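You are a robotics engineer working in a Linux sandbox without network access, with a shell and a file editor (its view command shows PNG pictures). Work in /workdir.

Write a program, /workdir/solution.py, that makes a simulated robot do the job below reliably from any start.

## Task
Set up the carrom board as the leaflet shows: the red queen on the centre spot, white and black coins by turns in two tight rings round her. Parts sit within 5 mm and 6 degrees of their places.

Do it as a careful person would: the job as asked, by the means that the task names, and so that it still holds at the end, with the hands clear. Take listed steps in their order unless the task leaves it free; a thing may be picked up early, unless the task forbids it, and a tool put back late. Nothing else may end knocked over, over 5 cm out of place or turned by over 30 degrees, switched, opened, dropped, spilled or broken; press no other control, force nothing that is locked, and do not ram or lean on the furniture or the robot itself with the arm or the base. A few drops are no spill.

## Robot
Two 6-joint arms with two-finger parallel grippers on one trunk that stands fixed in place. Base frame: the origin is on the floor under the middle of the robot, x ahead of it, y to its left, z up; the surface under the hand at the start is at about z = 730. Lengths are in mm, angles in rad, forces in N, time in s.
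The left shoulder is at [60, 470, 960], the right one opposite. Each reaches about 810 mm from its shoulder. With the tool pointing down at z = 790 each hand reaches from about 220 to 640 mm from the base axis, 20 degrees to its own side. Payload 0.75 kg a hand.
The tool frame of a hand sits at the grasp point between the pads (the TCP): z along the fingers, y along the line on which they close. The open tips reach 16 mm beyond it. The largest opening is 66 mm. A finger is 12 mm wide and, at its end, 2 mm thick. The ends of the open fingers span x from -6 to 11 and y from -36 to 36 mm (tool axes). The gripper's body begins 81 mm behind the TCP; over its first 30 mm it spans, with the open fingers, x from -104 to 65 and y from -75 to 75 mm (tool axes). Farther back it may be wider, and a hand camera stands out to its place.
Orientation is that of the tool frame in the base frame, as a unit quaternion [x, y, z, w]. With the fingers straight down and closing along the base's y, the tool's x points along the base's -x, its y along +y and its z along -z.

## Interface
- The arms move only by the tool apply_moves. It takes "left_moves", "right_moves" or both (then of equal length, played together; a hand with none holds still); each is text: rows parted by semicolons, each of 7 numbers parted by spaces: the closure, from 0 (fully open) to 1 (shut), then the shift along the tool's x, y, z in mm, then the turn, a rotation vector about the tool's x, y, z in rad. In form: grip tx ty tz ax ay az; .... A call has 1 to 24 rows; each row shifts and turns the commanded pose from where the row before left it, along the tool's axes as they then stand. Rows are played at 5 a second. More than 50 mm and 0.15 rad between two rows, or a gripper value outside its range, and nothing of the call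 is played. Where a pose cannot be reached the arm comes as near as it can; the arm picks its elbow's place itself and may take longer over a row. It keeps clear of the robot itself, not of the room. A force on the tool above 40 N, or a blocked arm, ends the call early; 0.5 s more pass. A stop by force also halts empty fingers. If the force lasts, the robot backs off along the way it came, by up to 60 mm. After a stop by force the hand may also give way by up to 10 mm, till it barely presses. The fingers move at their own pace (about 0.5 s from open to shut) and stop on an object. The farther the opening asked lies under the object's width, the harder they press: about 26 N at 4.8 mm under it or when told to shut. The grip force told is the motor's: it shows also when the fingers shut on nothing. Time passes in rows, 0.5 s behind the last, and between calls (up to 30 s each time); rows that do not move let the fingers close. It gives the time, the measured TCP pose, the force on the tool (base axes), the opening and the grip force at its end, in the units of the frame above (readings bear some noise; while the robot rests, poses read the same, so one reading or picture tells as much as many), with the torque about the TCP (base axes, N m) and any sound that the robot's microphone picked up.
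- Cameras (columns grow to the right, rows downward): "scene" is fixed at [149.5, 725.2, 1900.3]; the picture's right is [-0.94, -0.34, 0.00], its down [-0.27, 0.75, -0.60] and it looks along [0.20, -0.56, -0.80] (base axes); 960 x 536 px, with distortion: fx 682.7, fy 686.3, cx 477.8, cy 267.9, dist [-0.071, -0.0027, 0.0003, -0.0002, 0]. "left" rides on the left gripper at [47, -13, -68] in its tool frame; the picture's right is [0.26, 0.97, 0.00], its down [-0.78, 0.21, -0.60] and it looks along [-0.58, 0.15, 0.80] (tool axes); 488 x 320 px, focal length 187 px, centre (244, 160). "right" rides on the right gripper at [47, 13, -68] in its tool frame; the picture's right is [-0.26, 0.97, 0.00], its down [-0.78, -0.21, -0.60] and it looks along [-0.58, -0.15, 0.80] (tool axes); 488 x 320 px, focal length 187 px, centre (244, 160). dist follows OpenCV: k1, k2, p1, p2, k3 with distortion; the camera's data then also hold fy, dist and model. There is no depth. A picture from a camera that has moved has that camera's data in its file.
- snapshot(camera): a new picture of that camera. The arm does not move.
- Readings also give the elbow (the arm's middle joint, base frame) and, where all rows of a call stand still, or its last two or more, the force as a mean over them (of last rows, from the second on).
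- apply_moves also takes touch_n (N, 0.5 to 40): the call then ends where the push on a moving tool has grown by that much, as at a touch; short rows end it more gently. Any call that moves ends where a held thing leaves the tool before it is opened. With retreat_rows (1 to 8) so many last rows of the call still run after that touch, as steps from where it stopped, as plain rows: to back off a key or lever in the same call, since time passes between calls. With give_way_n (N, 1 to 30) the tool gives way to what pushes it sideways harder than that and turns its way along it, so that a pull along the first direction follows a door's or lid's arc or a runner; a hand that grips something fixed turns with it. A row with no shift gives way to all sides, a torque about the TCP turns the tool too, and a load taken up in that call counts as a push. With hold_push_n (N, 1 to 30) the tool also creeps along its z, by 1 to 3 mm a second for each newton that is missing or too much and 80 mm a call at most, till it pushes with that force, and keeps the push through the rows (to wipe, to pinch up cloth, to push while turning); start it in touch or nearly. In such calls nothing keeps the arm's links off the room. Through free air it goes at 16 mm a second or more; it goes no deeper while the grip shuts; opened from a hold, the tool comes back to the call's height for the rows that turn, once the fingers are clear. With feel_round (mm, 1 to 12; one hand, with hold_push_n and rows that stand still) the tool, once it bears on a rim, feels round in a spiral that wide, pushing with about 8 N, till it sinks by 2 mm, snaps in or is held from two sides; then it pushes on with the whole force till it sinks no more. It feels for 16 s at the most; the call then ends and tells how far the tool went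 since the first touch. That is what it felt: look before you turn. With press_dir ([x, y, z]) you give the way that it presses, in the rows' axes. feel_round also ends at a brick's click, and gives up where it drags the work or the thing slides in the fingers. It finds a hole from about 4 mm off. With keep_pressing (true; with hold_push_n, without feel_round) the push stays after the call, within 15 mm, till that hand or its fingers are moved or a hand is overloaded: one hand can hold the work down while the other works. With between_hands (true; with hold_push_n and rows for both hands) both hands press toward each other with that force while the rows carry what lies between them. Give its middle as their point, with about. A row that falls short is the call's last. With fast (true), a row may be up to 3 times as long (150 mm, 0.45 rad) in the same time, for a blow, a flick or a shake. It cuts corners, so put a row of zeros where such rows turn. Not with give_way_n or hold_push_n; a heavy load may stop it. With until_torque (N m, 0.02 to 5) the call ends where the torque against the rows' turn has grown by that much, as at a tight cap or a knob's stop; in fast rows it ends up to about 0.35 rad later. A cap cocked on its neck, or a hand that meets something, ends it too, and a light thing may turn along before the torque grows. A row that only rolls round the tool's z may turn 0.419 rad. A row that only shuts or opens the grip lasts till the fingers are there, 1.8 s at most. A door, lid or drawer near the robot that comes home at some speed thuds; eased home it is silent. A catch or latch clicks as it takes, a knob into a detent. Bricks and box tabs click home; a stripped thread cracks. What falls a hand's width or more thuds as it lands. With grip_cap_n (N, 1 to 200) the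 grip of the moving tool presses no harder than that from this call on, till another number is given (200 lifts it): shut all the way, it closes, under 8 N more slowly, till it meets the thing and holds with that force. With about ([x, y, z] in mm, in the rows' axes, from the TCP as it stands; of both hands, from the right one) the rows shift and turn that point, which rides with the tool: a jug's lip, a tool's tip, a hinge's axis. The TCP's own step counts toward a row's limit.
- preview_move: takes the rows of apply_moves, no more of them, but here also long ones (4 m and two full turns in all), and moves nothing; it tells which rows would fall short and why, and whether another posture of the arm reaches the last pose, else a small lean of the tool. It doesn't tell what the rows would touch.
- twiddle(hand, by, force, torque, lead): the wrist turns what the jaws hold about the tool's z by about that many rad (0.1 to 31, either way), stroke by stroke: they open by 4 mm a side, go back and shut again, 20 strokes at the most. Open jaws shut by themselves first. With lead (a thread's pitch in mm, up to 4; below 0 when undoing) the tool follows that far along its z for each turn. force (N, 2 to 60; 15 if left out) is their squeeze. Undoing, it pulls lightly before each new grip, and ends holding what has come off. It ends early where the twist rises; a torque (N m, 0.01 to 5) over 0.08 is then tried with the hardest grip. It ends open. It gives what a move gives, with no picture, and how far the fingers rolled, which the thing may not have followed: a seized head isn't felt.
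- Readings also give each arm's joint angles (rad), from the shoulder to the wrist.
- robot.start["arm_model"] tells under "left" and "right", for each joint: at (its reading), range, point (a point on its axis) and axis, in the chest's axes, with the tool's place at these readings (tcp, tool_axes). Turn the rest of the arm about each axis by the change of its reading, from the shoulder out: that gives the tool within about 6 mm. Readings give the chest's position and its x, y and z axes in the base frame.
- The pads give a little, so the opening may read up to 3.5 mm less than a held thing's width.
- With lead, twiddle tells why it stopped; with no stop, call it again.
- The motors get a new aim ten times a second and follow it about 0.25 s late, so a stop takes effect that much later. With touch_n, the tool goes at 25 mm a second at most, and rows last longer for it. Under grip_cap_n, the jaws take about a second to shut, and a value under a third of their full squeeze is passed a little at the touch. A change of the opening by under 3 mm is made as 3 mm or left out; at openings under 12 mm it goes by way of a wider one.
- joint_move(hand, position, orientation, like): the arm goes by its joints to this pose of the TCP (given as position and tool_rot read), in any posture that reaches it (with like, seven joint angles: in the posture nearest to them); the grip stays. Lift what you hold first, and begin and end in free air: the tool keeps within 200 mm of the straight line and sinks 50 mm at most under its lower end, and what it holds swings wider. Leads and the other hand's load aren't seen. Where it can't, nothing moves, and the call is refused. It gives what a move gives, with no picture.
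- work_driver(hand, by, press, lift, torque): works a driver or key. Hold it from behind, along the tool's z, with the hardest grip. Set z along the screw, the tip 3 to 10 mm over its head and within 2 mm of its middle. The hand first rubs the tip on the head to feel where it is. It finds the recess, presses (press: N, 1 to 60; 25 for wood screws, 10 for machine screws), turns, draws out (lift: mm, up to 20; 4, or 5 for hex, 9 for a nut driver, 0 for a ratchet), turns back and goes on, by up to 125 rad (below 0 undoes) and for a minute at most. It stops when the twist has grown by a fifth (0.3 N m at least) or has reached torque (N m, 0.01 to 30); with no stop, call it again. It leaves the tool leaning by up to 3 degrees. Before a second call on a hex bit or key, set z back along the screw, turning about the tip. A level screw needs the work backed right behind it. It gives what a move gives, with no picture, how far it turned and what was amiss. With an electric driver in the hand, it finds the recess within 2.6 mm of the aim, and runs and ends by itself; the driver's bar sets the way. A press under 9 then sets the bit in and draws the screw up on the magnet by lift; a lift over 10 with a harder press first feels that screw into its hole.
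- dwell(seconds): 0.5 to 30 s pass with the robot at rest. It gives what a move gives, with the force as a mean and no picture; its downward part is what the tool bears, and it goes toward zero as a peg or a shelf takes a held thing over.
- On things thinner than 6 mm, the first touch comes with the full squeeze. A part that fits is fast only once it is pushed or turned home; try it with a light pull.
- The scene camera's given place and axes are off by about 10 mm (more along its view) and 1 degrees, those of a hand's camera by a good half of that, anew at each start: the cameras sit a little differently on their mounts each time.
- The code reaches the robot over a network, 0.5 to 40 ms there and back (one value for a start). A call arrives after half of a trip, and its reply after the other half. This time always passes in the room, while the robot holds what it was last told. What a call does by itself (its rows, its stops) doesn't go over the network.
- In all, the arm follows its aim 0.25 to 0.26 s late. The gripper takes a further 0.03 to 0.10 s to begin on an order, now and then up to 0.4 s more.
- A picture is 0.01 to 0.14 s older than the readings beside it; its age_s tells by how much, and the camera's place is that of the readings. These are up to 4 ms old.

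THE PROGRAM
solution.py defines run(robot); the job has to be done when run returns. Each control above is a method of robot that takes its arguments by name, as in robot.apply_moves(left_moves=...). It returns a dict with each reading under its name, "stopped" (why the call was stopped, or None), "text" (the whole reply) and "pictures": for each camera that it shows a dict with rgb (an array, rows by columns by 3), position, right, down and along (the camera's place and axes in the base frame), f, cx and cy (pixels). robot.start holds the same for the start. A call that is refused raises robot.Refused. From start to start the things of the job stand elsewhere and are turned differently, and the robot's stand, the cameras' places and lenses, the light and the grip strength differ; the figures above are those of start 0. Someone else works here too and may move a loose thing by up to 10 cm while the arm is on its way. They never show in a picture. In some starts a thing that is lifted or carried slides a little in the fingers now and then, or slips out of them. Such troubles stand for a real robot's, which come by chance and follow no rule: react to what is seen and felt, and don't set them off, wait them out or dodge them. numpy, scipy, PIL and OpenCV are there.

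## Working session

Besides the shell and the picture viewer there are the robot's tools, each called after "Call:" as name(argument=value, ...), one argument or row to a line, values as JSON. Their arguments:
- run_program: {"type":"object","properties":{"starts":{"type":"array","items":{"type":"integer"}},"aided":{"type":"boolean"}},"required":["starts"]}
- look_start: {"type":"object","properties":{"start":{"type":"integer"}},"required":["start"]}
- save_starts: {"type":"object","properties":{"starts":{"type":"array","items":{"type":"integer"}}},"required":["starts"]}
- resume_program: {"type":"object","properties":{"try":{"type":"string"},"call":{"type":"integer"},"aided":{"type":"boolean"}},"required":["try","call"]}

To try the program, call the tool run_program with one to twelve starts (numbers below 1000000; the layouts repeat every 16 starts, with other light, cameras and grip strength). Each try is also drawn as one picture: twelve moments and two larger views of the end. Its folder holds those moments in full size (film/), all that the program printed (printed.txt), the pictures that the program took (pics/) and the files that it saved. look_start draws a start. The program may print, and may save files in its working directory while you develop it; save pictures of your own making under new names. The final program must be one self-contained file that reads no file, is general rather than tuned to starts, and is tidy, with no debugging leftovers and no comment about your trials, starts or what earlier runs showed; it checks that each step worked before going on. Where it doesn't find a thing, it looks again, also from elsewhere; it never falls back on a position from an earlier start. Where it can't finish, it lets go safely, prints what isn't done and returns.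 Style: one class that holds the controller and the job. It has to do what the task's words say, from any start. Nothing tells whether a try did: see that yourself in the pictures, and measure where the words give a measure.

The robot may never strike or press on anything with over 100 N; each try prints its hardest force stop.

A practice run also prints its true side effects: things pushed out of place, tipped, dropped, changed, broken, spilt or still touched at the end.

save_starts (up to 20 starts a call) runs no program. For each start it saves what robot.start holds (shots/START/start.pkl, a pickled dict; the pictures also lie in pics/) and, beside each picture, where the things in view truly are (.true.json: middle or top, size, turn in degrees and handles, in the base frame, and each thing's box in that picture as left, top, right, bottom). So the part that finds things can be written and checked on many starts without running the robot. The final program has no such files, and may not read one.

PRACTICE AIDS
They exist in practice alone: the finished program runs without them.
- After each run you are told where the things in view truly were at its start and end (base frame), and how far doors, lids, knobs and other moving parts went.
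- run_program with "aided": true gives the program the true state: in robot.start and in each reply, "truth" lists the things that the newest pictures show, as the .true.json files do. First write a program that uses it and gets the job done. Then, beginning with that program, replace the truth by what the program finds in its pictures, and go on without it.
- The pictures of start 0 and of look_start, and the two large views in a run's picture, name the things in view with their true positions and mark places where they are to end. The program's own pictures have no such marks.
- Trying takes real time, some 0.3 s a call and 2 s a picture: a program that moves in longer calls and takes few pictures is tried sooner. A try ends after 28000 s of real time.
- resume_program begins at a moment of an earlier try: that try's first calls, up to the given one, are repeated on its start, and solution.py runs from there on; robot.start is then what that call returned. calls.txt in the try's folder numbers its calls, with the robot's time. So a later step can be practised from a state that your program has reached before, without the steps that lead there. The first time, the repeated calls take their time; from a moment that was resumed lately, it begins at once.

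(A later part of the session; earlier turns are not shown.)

```bash
cd /workdir && sed -n 1,420p solution.py
```

```text
"""Set up a carrom board: the queen in the centre, two rings of coins round her.

All places are in the board's frame (mm): the origin on the centre spot, x away
from the robot, z up.  The hand cameras find their pose from the marks printed
on the board, which corrects the joint readings.  The left hand brings the coins
on its side to the board.  The right hand sets each coin down a little short of
its place and pushes it home slowly, as coins glide on the board.  The pattern
is inspected after every coin, and one that is off is drawn back by its top.
"""
from collections import Counter
from itertools import combinations, permutations, product
from types import SimpleNamespace

import cv2
import numpy as np
from scipy.spatial.transform import Rotation

HANDS = ("left", "right")
SIDE = {"left": -1, "right": 1}
JOINTS = [0, 1, 3, 4, 5, 6]          # the third of the seven readings is no joint
WAIST, SHOULDER, ELBOW, FOREARM, WRIST = range(5)
FOLDING = np.array([0, -0.5, 1, 0, -0.5, 0])    # joint motion that draws the wrist straight towards the shoulder
FULL_OPEN = 66.0
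WRIST_TO_TCP = 199.7
REACH = 587.0                        # shoulder to wrist, with the shoulder near its stop
LEAST_TILT, MOST_TILT = 0.33, 0.72   # of the fingers from the vertical
LEAST_SWING = 0.15                   # of their lean from the arm's direction, for the last joint's stop
TRAVEL_HEIGHT = 42.0
MOST_MISS = 9.0                      # of a free move's goal, beyond which the commanded pose counts as lost
MOST_STEPS, MOST_CALIBRATIONS, MOST_KNOCKS = 200, 8, 6
PICK_OPENING, NARROW_OPENING, DRAG_OPENING = 44.0, 14.0, 5.0
GRIP_OFFSET, PUSH_OFFSET = 5.5, 23.5     # of a coin's middle ahead of the heel
STAND_FRONT, STAND_TOP = 215.0, 850.0    # the robot's stand with a margin, base frame
HEEL = np.array([-6.2, 0.0, 17.0])   # lowest edge of the leaning fingers, tool axes

RADIUS, THICKNESS = 15.0, 8.0        # of a coin
RIM, FACE = 12.5, 7.3                # radius and height of the ridge round its face
LEAST_SUPPORT = {"white": 0.45, "black": 0.31, "red": 0.31}    # share of a coin's edges that must show
TOLERANCE, GOOD_ENOUGH = 5.0, 2.8    # of a coin from its place
PITCH = 30.8                         # between neighbours in the pattern
FRAME_INNER, FRAME_MIDDLE, FRAME_OUTER, FRAME_TOP = 220.0, 235.0, 250.0, 14.0
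TRAY_FLOOR = -8.0
POCKETS = np.array([(x, y) for x in (-198, 198) for y in (-198, 198)], float)
RED_DOTS = np.array([(0, 0, 0)] + [(sx * x, sy * y, 0) for x, y in ((154, 124), (124, 154))
                                   for sx in (-1, 1) for sy in (-1, 1)], float)
BLACK_LINE, RED_LINE, RED_EDGE = range(3)
THIN_LINE_SIGHT = 190.0
BOARD_COLOUR = np.array([175.0, 150.0, 108.0])    # in a balanced picture

LAY_BEARING = np.pi / 3              # along a row of the pattern, so the fingers pass between its coins
RING_ROAD = 115.0                    # radius on which coins are carried round the pattern
SIDING = 163.0                       # radius on which they are put aside or handed over
SIDING_ANGLES = np.radians([146, 123, 168, 102, 189, 210, 231, 252, 273, 294, 315])
PARKING = {"left": np.array([-110.0, 350.0, 90.0]), "right": np.array([-70.0, -260.0, 90.0])}
BOARD_LOOKOUTS = [(470, -190, 910), (430, -120, 880), (540, -230, 980), (470, -80, 980), (500, -300, 900),
                  (400, -20, 900), (380, -250, 950)]    # base frame
CALIBRATION = {"left": [(-110, 110, 70), (-70, 120, 60), (-120, 130, 140), (-100, 110, 60), (-160, 60, 80),
                        (-20, 190, 90)],
               "right": [(-40, -110, 60), (-110, -20, 60), (-60, -60, 130), (-110, 100, 60), (-140, -150, 60),
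                         (40, -170, 70)]}
LOOKOUTS = np.array([(x, y, 0) for x in (-60, -180) for y in (-460, -320, -130, 60, 200, 330, 460)]
                    + [(70, y, 0) for y in (-460, -320, -150, 180, 330, 460)] + [(-270, -60, 0)], float)
FRAME_LOOKOUTS = np.array([(x, -235, 0) for x in range(100, -201, -60)] + [(-235, y, 0) for y in range(-150, 151, 60)]
                          + [(x, 235, 0) for x in range(-200, 101, 60)], float)
NEAR_LOOK, MIDDLE_LOOK, FAR_LOOK = 55.0, 90.0, 110.0    # heights of a looking hand
LOOK_LIMITS = (-270, -470, 0), (200, 470, 200)    # keep a looking hand off the robot's stand and the walls

# Rows of the estimated state: per arm the joint offsets, the camera's shift on
# its mount and the joints' play in the present pose; then the robot's base.
OFFSET, MOUNT, PLAY = ({"left": k, "right": k + 3} for k in range(3))
BASE = 6
ARM_SIGMA = [[0.02, 0.025, 0.03, 0.04, 0.04, 0.04], [0.012] * 3 + [7.0] * 3,
             [0.0007, 0.001, 0.001, 0.0015, 0.0015, 0.0015]]
BASE_SIGMA = [1e-5, 1e-5, 0.5, 300.0, 300.0, 1.5]


def turn(vector):
    return cv2.Rodrigues(np.asarray(vector, float))[0]


def rotation_vector(matrix):
    skew = np.array([matrix[2, 1] - matrix[1, 2], matrix[0, 2] - matrix[2, 0], matrix[1, 0] - matrix[0, 1]]) / 2
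    sine = np.linalg.norm(skew) + 1e-12
    return skew / sine * np.arctan2(sine, (np.trace(matrix) - 1) / 2)


def pose(position, rotation):
    result = np.eye(4)
    result[:3, :3], result[:3, 3] = rotation, position
    return result


def pose_from_axes(position, axes):
    return pose(position, Rotation.from_matrix(np.transpose(axes)).as_matrix())


def shifted(frame, step):
    """The frame, turned by step[:3] and shifted by step[3:]."""
    return pose(frame[:3, 3] + step[3:], turn(step[:3]) @ frame[:3, :3])


def step_between(start, end):
    return np.r_[rotation_vector(end[:3, :3] @ start[:3, :3].T), end[:3, 3] - start[:3, 3]]


def transform(frame, points):
    return np.asarray(points, float) @ frame[:3, :3].T + frame[:3, 3]


def heading(angle):
    """Level unit vectors."""
    return np.stack([np.cos(angle), np.sin(angle), np.zeros_like(angle, float)], -1)


SPOKES = heading(np.arange(60) * np.pi / 30)


def at_height(xy, z):
    xy = np.asarray(xy, float)[..., :2]
    return np.concatenate([xy, np.full(xy.shape[:-1] + (1,), z)], -1)


def distance(a, b):
    """Level distance."""
    return np.linalg.norm(np.asarray(a)[..., :2] - np.asarray(b)[..., :2], axis=-1)


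def distance_from_way(point, start, end):
    """Level distance from the straight way between two points."""
    way = (end - start)[:2]
    return distance(point, start[:2] + way * np.clip((point - start)[:2] @ way / (way @ way + 1e-9), 0, 1))


def off_centre(point):
    """The distance from the centre as the square frame measures it."""
    return np.abs(np.asarray(point)[..., :2]).max(-1)


def project(view, camera, points):
    local = (np.asarray(points, float) - camera[:3, 3]) @ camera[:3, :3]
    return view.focal * local[..., :2] / np.maximum(local[..., 2:], 1.0) + view.centre


def on_plane(view, pixels, z):
    rays = at_height((pixels - view.centre) / view.focal, 1.0) @ view.camera[:3, :3].T
    return view.camera[:3, 3] + rays * (z - view.camera[2, 3]) / np.minimum(rays[..., 2:], -1e-3)


def sample(image, pixels):
    pixels = np.asarray(pixels, np.float32)
    return cv2.remap(image, pixels.reshape(-1, pixels.shape[-2], 2), None,
                     cv2.INTER_LINEAR).reshape(pixels.shape[:-1] + image.shape[2:])


def robust_fit(residuals, x, information, scale, noise):
    """Gauss-Newton against a zero-mean prior, blind to residuals well over scale."""
    for _ in range(4):
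        errors = residuals(x)
        jacobian = np.stack([residuals(x + d) - errors for d in 1e-4 * np.eye(len(x))], 1) / 1e-4
        weights = (noise * (1 + (errors / scale) ** 2)) ** -2
        total = jacobian.T @ (weights[:, None] * jacobian) + information
        x = x - np.linalg.solve(total, jacobian.T @ (weights * errors) + information @ x)
    return x, total, residuals(x)


def board_marks():
    """Points on the printed marks, each with its outward normal, its kind and from how far it surely shows."""
    marks = []

    def circle(centre, radius, kind, count, sight=THIN_LINE_SIGHT):
        normals = heading((np.arange(count) + 0.5) * 2 * np.pi / count)
        marks.append((at_height(centre, 0) + radius * normals, normals, np.full(count, kind), np.full(count, sight)))

    def line(start, end, angle, count):
        marks.append((at_height(np.linspace(start, end, count), 0), heading(np.full(count, angle)),
                      np.full(count, BLACK_LINE), np.full(count, THIN_LINE_SIGHT)))

    circle((0, 0), 81.35, BLACK_LINE, 180, np.inf)
    circle((0, 0), 77.0, RED_LINE, 120)
    for dot in RED_DOTS[1:]:
        circle(dot, 8.45, RED_EDGE, 14, np.inf)
    for k in range(4):
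        angle = k * np.pi / 2
        quarter = turn([0, 0, angle])[:2, :2]
        for x in (142, 166):
            line(quarter @ (x, -106), quarter @ (x, 106), angle, 44)
        line(quarter @ (112, 112), quarter @ (160, 160), angle - np.pi / 4, 16)
        circle(quarter @ (93.9, 93.9), 16.65, BLACK_LINE, 24)
    return [np.concatenate(part) for part in zip(*marks)]


def pattern():
    """The places of the leaflet, in the order of laying: from the far side to the near."""
    places = [("red", np.zeros(3))]
    for k in range(6):
        angle = k * np.pi / 3
        places += [("black" if k % 2 else "white", PITCH * heading(angle)),
                   ("white", 2 * PITCH * heading(angle)),
                   ("black", np.sqrt(3) * PITCH * heading(angle + np.pi / 6))]
    places.sort(key=lambda place: (-round(place[1] @ heading(LAY_BEARING)), np.linalg.norm(place[1])))
    return [SimpleNamespace(kind=kind, at=at, repairs=0) for kind, at in places]


def first_estimate():
    """The state and its covariance before anything is seen: exact arms and the board ahead of the robot."""
    state = np.zeros((7, 6))
    state[BASE, 3:] = -550.0, 100.0, -744.0
    return state, np.diag(np.ravel(ARM_SIGMA * 2 + [BASE_SIGMA]) ** 2)


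def new_coin(kind, at, support, tilted=False):
    """A coin as far as it is known: at is the middle of its underside, or of its foot if it is tilted."""
    return SimpleNamespace(kind=kind, at=at, support=support, tilted=tilted)


class Interrupted(Exception):
    """A step was cut short and has to be begun anew."""


class Unfinished(Exception):
    """The job cannot go on."""


class Carrom:
    """Controller and job."""

    def __init__(self, robot):
        self.robot = robot
        self.reading = robot.start
        self.model = robot.start["arm_model"]
        self.chest = np.array(robot.start["chest position"], float)
        self.marks, self.mark_normals, self.mark_kinds, self.mark_sights = board_marks()
        self.state, self.covariance = self.last_trusted = first_estimate()
        self.flange, self.nominal_mount, self.fingertips = {}, {}, {}
        self.gains = {hand: np.ones(3) for hand in HANDS}
        for hand in HANDS:
            picture = robot.start["pictures"][hand]
            self.flange[hand] = pose_from_axes(self.model[hand]["tcp"], self.model[hand]["tool_axes"])
            camera = pose_from_axes(picture["position"], [picture[axis] for axis in ("right", "down", "along")])
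            self.nominal_mount[hand] = np.linalg.inv(self.forward(hand, self.joints(hand))) @ camera
        self.places, self.coins, self.tried = pattern(), [], []
        self.stock = Counter(place.kind for place in self.places)
        self.tours, self.vacated = {}, []
        self.calibrated, self.calibrations_left, self.active = set(), MOST_CALIBRATIONS, "right"
        self.knocks = 0
        self.aim = {hand: self.joints(hand) for hand in HANDS}
        self.way = {hand: np.ones(6) for hand in HANDS}
        self.extra_lag = {hand: np.zeros((2, 6)) for hand in HANDS}
        self.command = dict.fromkeys(HANDS)
        self.opening = dict.fromkeys(HANDS, FULL_OPEN)
        self.held = dict.fromkeys(HANDS)

    # ---- Where the hands truly are

    def joints(self, hand):
        return np.array(self.reading[hand + "_joint angles"], float)[JOINTS]

    def true_joints(self, hand):
        return self.joints(hand) + self.state[OFFSET[hand]] + self.state[PLAY[hand]]

    def width(self, hand):
        return self.reading[hand + "_grip_width"]

    def forward(self, hand, angles):
        """The tool's pose in the base frame at these joint angles."""
        model = self.model[hand]
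        frame = pose(self.chest, np.eye(3))
        for angle, joint in zip(angles, JOINTS):
            point = np.array(model["point"][joint])
            rotation = turn(np.array(model["axis"][joint]) * (angle - model["at"][joint]))
            frame = frame @ pose(point - rotation @ point, rotation)
        return frame @ self.flange[hand]

    def base(self):
        return shifted(np.eye(4), self.state[BASE])

    def tool(self, hand, angles=None):
        return self.base() @ self.forward(hand, self.true_joints(hand) if angles is None else angles)

    def heel(self, hand, angles=None):
        return transform(self.tool(hand, angles), HEEL)

    def mount(self, hand):
        return shifted(self.nominal_mount[hand], self.state[MOUNT[hand]])

    def camera(self, hand):
        return self.tool(hand) @ self.mount(hand)

    def loosen(self, row, sigma):
        """Allow for a change in one row of the state."""
        spread = np.zeros(self.state.shape)
        spread[row] = sigma
        self.covariance = self.covariance + np.diag(spread.ravel() ** 2)

    def fuse(self, view, predict, match, reaches, least, noise=2.0):
        """Kalman update from points of known place that are found in a picture.

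        predict() is the camera's pose by the state; match(camera, reach) gives
        the points, their pixels and the directions along which these hold.
        The update is made only if at least so many of them agree.
        """
        prior, state = predict(), self.state
        columns = []
        for nudge in 1e-4 * np.eye(state.size):
            self.state = state + nudge.reshape(state.shape)
            columns.append(step_between(prior, predict()) / 1e-4)
        self.state = state
        jacobian = np.transpose(columns)
        spread = jacobian @ self.covariance @ jacobian.T
        information, step = np.linalg.inv(spread), np.zeros(6)
        for reach in reaches:
            points, pixels, normals = match(shifted(prior, step), reach)
            if len(points) < least:
                return False
            scale = max(0.4, reach / 4)
            step, total, errors = robust_fit(
                lambda x: ((project(view, shifted(prior, x), points) - pixels) * normals).sum(1),
                step, information, scale, min(2 * scale, noise))
        if (np.abs(errors) < 1.75 * scale).sum() < max(least, len(errors) / 2):
            return False
        gain = self.covariance @ jacobian.T @ information
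        for _ in range(3):
            missing = step_between(predict(), shifted(prior, step))
            self.state = self.state + (gain @ missing).reshape(state.shape)
        self.covariance = self.covariance - gain @ (spread - np.linalg.inv(total)) @ gain.T
        self.covariance = (self.covariance + self.covariance.T) / 2
        return True

    # ---- Seeing the board and the fingers

    def picture(self, hand):
        """A new picture, as maps of the features that marks and coins show in."""
        shot = self.robot.snapshot(camera=hand)["pictures"][hand]
        rgb = np.float32(shot["rgb"] * self.gains[hand])
        image = cv2.GaussianBlur(rgb, (0, 0), 0.7) + 4
        red, green, blue = cv2.split(image)
        ground = cv2.morphologyEx(image, cv2.MORPH_CLOSE, np.ones((7, 7), np.uint8))
        wood = cv2.erode(np.uint8((ground[..., 0] > 55) & (ground[..., 1] > 0.6 * ground[..., 0])), None)
        ink = (1 - image / ground) * wood[..., None]
        warmth = np.minimum(red - blue, 2.2 * (green - blue).clip(0) + 8)
        view = SimpleNamespace(
            hand=hand, image=image, focal=shot["f"], centre=np.array([shot["cx"], shot["cy"]]),
            camera=self.camera(hand), on_board=False, redness=(red - green) / (red + green + 20),
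            warmth=warmth / max(np.percentile(warmth, 85), 30),
            black_ink=ink[..., 0], red_ink=1.5 * np.maximum(ink[..., 1] - ink[..., 0], 0),
            relief=np.log(cv2.GaussianBlur(rgb @ np.float32([0.4, 0.25, 0.35]), (0, 0), 0.5) + 14))
        view.clear = self.clear_of_fingers(view)
        return view

    def clear_of_fingers(self, view):
        """Mask of the pixels that neither the hand's own fingers hide nor a coin between them."""
        hulls = [[(-6, 5.5, 1, 16.5), (-14, 14, 22, -30), (-20, 12, 34, -62)],
                 [(-14, 18, 30, -38), (-14, 20, 40, -62)]]
        if self.held[view.hand]:
            hulls.append([(-16, 14, -RADIUS, 8), (-16, 14, -RADIUS, 20)])
        mask = np.ones(view.image.shape[:2], np.uint8)
        for side in (-1, 1):
            for hull in hulls:
                corners = [(x, side * (self.width(view.hand) / 2 + y), z)
                           for back, front, thick, z in hull for x in (back, front) for y in (0, thick)]
                pixels = np.clip(project(view, self.mount(view.hand), corners), -3000, 3000)
                cv2.fillConvexPoly(mask, cv2.convexHull(np.int32(pixels.round())), 0)
        mask[[0, -1]] = mask[:, [0, -1]] = 0
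        return np.float32(cv2.erode(mask, np.ones((5, 5), np.uint8)))

    @staticmethod
    def cross_sections(view, camera, points, normals, reach):
        """Short rows of pixels across a level curve: the pixels, their normals, the rows."""
        pixels = project(view, camera, points)
        along = project(view, camera, points + 0.3 * np.cross((0, 0, 1), normals)) - pixels
        across = along[:, ::-1] * (-1, 1) / (np.linalg.norm(along, axis=1, keepdims=True) + 1e-9)
        offsets = np.arange(-reach - 1, reach + 1.01, 0.5)
        return across, pixels[:, None] + offsets[:, None] * across[:, None]

    @staticmethod
    def peaks(rows, values, least):
        """The best peak of each row, the middle being favoured: its pixel and whether it counts."""
        count = values.shape[1]
        favour = np.exp(-0.5 * np.linspace(-1, 1, count) ** 2)
        inner = values[:, 1:-1]
        is_peak = (inner >= values[:, :-2]) & (inner >= values[:, 2:])
        best = np.argmax(inner * is_peak * favour[1:-1], 1) + 1
        row = np.arange(len(values))
        before, top, after = (values[row, best + k] for k in (-1, 0, 1))
        fraction = np.clip(0.5 * (before - after) / np.minimum(before - 2 * top + after, -1e-6), -1, 1)
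        pixels = rows[row, best] + fraction[:, None] * (rows[:, 1] - rows[:, 0])
        return pixels, is_peak[row, best - 1] & (top > least)

    def marks_in_view(self, view, camera):
        seen = sample(view.clear, project(view, camera, self.marks)) > 0.5
        at_coin_height = self.marks + (camera[:3, 3] - self.marks) * THICKNESS / camera[2, 3]
        for coin in self.coins:
            seen &= (distance(self.marks, coin.at) > RADIUS + 4) & (distance(at_coin_height, coin.at) > RADIUS + 1)
        return seen

    def match_marks(self, view, camera, seen, reach):
        """Find these marks within reach of where they should be: their points, pixels and normals."""
        if not seen.any():
            return np.zeros((0, 3)), np.zeros((0, 2)), np.zeros((0, 2))
        points, kinds = self.marks[seen], self.mark_kinds[seen]
        across, rows = self.cross_sections(view, camera, points, self.mark_normals[seen], reach)
        normal = across[:, None]

        def smooth(image, shift=0.0):
            return sum(sample(image, rows + shift * normal + k * normal[..., ::-1] * (1, -1))
                       for k in (-1, 0, 1)) / 3

        edge = (smooth(view.redness, -1) - smooth(view.redness, 1)) * (smooth(view.redness, -2.5) > 0.3)
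        values = np.choose(kinds[:, None], [smooth(view.black_ink), smooth(view.red_ink), edge])
        pixels, found = self.peaks(rows, values, 0.07)
        return points[found], pixels[found], across[found]

    def agreement(self, view):
        """The share of the marks that must show in a picture and do so where the state has them."""
        camera = self.camera(view.hand)
        due = self.marks_in_view(view, camera) & (np.linalg.norm(self.marks - camera[:3, 3], axis=1) < self.mark_sights)
        if due.sum() < 12:
            return 0.0
        points, pixels, across = self.match_marks(view, camera, due, 2)
        return (np.abs(((project(view, camera, points) - pixels) * across).sum(1)) < 0.9).sum() / due.sum()
```

Call:
run_program(
  starts=[304,306,312,313],
)

```text
start 304: the program ran to its end; ended at 912 s after 723 calls; force stops 0; side effects: none; picture: runs/053_start304/film.png
truly, at the start (base frame, mm): carrom board middle [539.0, -110.0, 744.0], turned -90.0 degrees; red queen middle [526.0, 281.0, 740.0], turned -3.0 degrees; white carrom coin middle [322.0, 228.0, 740.0], turned -3.0 degrees; white carrom coin middle [372.0, 230.0, 740.0], turned -3.0 degrees; white carrom coin middle [425.0, 226.0, 740.0], turned -3.0 degrees; white carrom coin middle [472.0, 226.0, 740.0], turned -3.0 degrees; white carrom coin middle [526.0, 220.0, 740.0], turned -3.0 degrees; white carrom coin middle [326.0, 289.0, 740.0], turned -3.0 degrees; white carrom coin middle [378.0, 287.0, 740.0], turned -3.0 degrees; white carrom coin middle [426.0, 283.0, 740.0], turned -3.0 degrees; white carrom coin middle [477.0, 283.0, 740.0], turned -3.0 degrees; black carrom coin middle [331.0, -532.0, 740.0], turned 6.0 degrees; black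 carrom coin middle [384.0, -524.0, 740.0], turned 6.0 degrees; black carrom coin middle [434.0, -518.0, 740.0], turned 6.0 degrees; black carrom coin middle [482.0, -511.0, 740.0], turned 6.0 degrees; black carrom coin middle [531.0, -507.0, 740.0], turned 6.0 degrees
truly, at the end (base frame, mm): carrom board middle [540.0, -110.0, 744.0], turned -90.0 degrees; red queen middle [539.0, -110.0, 748.0], turned -44.0 degrees; white carrom coin middle [510.0, -162.0, 748.0], turned -8.0 degrees; white carrom coin middle [478.0, -110.0, 748.0], turned -15.0 degrees; white carrom coin middle [526.0, -83.0, 748.0], turned -24.0 degrees; white carrom coin middle [509.0, -55.0, 748.0], turned -43.0 degrees; white carrom coin middle [571.0, -56.0, 748.0], turned -39.0 degrees; white carrom coin middle [573.0, -162.0, 748.0], turned -11.0 degrees; white carrom coin middle [524.0, -136.0, 748.0], turned -21.0 degrees; white carrom coin middle [572.0, -109.0, 748.0], turned -36.0 degrees; white carrom coin middle [602.0, -110.0, 748.0], turned -40.0 degrees; black carrom coin middle [540.0, -164.0, 748.0], turned 22.0 degrees; black carrom coin middle [493.0, -84.0, 748.0], turned 23.0 degrees; black carrom coin middle [556.0, -83.0, 748.0], turned 23.0 degrees; black carrom coin middle [493.0, -136.0, 748.0], turned 22.0 degrees; black carrom coin middle [586.0, -83.0, 748.0], turned 33.0 degrees
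Beginning anew: the right arm: stopped in row 17 (right hand): the held thing left the tool; the commanded pose is now the measured one.
Beginning anew: the right arm: stopped in row 8 (right hand): the held thing left the tool; the commanded pose is now the measured one.
The board is set up; no coin is more than 2.3 mm off.

start 306: the program ran to its end; ended at 892 s after 679 calls; force stops 0; side effects: none; picture: runs/053_start306/film.png
truly, at the start (base frame, mm): carrom board middle [538.0, -147.0, 744.0], turned -90.0 degrees; red queen middle [546.0, 232.0, 740.0], turned -2.0 degrees; white carrom coin middle [344.0, 175.0, 740.0], turned -2.0 degrees; white carrom coin middle [394.0, 178.0, 740.0], turned -2.0 degrees; white carrom coin middle [447.0, 175.0, 740.0], turned -2.0 degrees; white carrom coin middle [494.0, 175.0, 740.0], turned -2.0 degrees; white carrom coin middle [547.0, 171.0, 740.0], turned -2.0 degrees; white carrom coin middle [346.0, 237.0, 740.0], turned -2.0 degrees; white carrom coin middle [398.0, 235.0, 740.0], turned -2.0 degrees; white carrom coin middle [446.0, 232.0, 740.0], turned -2.0 degrees; white carrom coin middle [498.0, 233.0, 740.0], turned -2.0 degrees; black carrom coin middle [328.0, -538.0, 740.0], turned 1.0 degrees; black carrom coin middle [383.0, -535.0, 740.0], turned 1.0 degrees; black carrom coin middle [433.0, -534.0, 740.0], turned 1.0 degrees; black carrom coin middle [481.0, -531.0, 740.0], turned 1.0 degrees; black carrom coin middle [530.0, -532.0, 740.0], turned 1.0 degrees
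truly, at the end (base frame, mm): carrom board middle [539.0, -146.0, 744.0], turned -90.0 degrees; red queen middle [539.0, -146.0, 748.0], turned -45.0 degrees; white carrom coin middle [570.0, -199.0, 748.0], turned -5.0 degrees; white carrom coin middle [523.0, -172.0, 748.0], turned -12.0 degrees; white carrom coin middle [509.0, -91.0, 748.0], turned -23.0 degrees; white carrom coin middle [601.0, -145.0, 748.0], turned -44.0 degrees; white carrom coin middle [569.0, -90.0, 748.0], turned -42.0 degrees; white carrom coin middle [478.0, -147.0, 748.0], turned -11.0 degrees; white carrom coin middle [524.0, -120.0, 748.0], turned -15.0 degrees; white carrom coin middle [571.0, -145.0, 748.0], turned -41.0 degrees; white carrom coin middle [510.0, -199.0, 748.0], turned -38.0 degrees; black carrom coin middle [540.0, -201.0, 748.0], turned 14.0 degrees; black carrom coin middle [508.0, -146.0, 748.0], turned 14.0 degrees; black carrom coin middle [586.0, -172.0, 748.0], turned 23.0 degrees; black carrom coin middle [539.0, -93.0, 748.0], turned 26.0 degrees; black carrom coin middle [586.0, -119.0, 748.0], turned 32.0 degrees
The board is set up; no coin is more than 2.7 mm off.

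start 312: the program ran to its end; ended at 892 s after 693 calls; force stops 0; side effects: none; picture: runs/053_start312/film.png
truly, at the start (base frame, mm): carrom board middle [588.0, -147.0, 744.0], turned -90.0 degrees; red queen middle [594.0, 253.0, 740.0], turned -6.0 degrees; white carrom coin middle [388.0, 210.0, 740.0], turned -6.0 degrees; white carrom coin middle [438.0, 209.0, 740.0], turned -6.0 degrees; white carrom coin middle [491.0, 203.0, 740.0], turned -6.0 degrees; white carrom coin middle [538.0, 201.0, 740.0], turned -6.0 degrees; white carrom coin middle [591.0, 192.0, 740.0], turned -6.0 degrees; white carrom coin middle [395.0, 271.0, 740.0], turned -6.0 degrees; white carrom coin middle [446.0, 266.0, 740.0], turned -6.0 degrees; white carrom coin middle [494.0, 260.0, 740.0], turned -6.0 degrees; white carrom coin middle [546.0, 258.0, 740.0], turned -6.0 degrees; black carrom coin middle [373.0, -541.0, 740.0], turned 2.0 degrees; black carrom coin middle [428.0, -537.0, 740.0], turned 2.0 degrees; black carrom coin middle [478.0, -535.0, 740.0], turned 2.0 degrees; black carrom coin middle [526.0, -531.0, 740.0], turned 2.0 degrees; black carrom coin middle [575.0, -531.0, 740.0], turned 2.0 degrees
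truly, at the end (base frame, mm): carrom board middle [589.0, -145.0, 744.0], turned -90.0 degrees; red queen middle [588.0, -146.0, 748.0], turned -45.0 degrees; white carrom coin middle [559.0, -199.0, 748.0], turned -9.0 degrees; white carrom coin middle [528.0, -146.0, 748.0], turned -19.0 degrees; white carrom coin middle [573.0, -118.0, 748.0], turned -29.0 degrees; white carrom coin middle [558.0, -92.0, 748.0], turned -30.0 degrees; white carrom coin middle [620.0, -91.0, 748.0], turned -42.0 degrees; white carrom coin middle [621.0, -198.0, 748.0], turned -14.0 degrees; white carrom coin middle [574.0, -172.0, 748.0], turned -21.0 degrees; white carrom coin middle [621.0, -146.0, 748.0], turned -32.0 degrees; white carrom coin middle [651.0, -146.0, 748.0], turned -38.0 degrees; black carrom coin middle [543.0, -172.0, 748.0], turned 18.0 degrees; black carrom coin middle [558.0, -144.0, 748.0], turned 17.0 degrees; black carrom coin middle [637.0, -173.0, 748.0], turned 29.0 degrees; black carrom coin middle [589.0, -92.0, 748.0], turned 35.0 degrees; black carrom coin middle [635.0, -118.0, 748.0], turned 37.0 degrees
The board is set up; no coin is more than 1.7 mm off.

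start 313: the program ran to its end; ended at 984 s after 771 calls; force stops 0; side effects: none; picture: runs/053_start313/film.png
truly, at the start (base frame, mm): carrom board middle [638.0, -97.0, 744.0], turned -90.0 degrees; red queen middle [665.0, 313.0, 740.0], turned -12.0 degrees; white carrom coin middle [455.0, 295.0, 740.0], turned -12.0 degrees; white carrom coin middle [505.0, 288.0, 740.0], turned -12.0 degrees; white carrom coin middle [556.0, 275.0, 740.0], turned -12.0 degrees; white carrom coin middle [603.0, 267.0, 740.0], turned -12.0 degrees; white carrom coin middle [654.0, 253.0, 740.0], turned -12.0 degrees; white carrom coin middle [469.0, 355.0, 740.0], turned -12.0 degrees; white carrom coin middle [519.0, 343.0, 740.0], turned -12.0 degrees; white carrom coin middle [566.0, 332.0, 740.0], turned -12.0 degrees; white carrom coin middle [617.0, 324.0, 740.0], turned -12.0 degrees; black carrom coin middle [452.0, -516.0, 740.0], turned 8.0 degrees; black carrom coin middle [506.0, -506.0, 740.0], turned 8.0 degrees; black carrom coin middle [555.0, -498.0, 740.0], turned 8.0 degrees; black carrom coin middle [602.0, -489.0, 740.0], turned 8.0 degrees; black carrom coin middle [652.0, -484.0, 740.0], turned 8.0 degrees
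truly, at the end (base frame, mm): carrom board middle [640.0, -96.0, 744.0], turned -90.0 degrees; red queen middle [642.0, -96.0, 748.0], turned -50.0 degrees; white carrom coin middle [608.0, -150.0, 748.0], turned -23.0 degrees; white carrom coin middle [579.0, -96.0, 748.0], turned -23.0 degrees; white carrom coin middle [624.0, -70.0, 748.0], turned -39.0 degrees; white carrom coin middle [609.0, -43.0, 748.0], turned -41.0 degrees; white carrom coin middle [671.0, -43.0, 748.0], turned -61.0 degrees; white carrom coin middle [672.0, -150.0, 748.0], turned -34.0 degrees; white carrom coin middle [624.0, -123.0, 748.0], turned -39.0 degrees; white carrom coin middle [672.0, -97.0, 748.0], turned -50.0 degrees; white carrom coin middle [702.0, -95.0, 748.0], turned -67.0 degrees; black carrom coin middle [609.0, -97.0, 748.0], turned 30.0 degrees; black carrom coin middle [687.0, -124.0, 748.0], turned 17.0 degrees; black carrom coin middle [640.0, -149.0, 748.0], turned 39.0 degrees; black carrom coin middle [686.0, -69.0, 748.0], turned 16.0 degrees; black carrom coin middle [594.0, -123.0, 748.0], turned 46.0 degrees
Beginning anew: the left arm: stopped in row 15 (left hand): the held thing left the tool; the commanded pose is now the measured one.
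The board is set up; no coin is more than 2.4 mm off.
```

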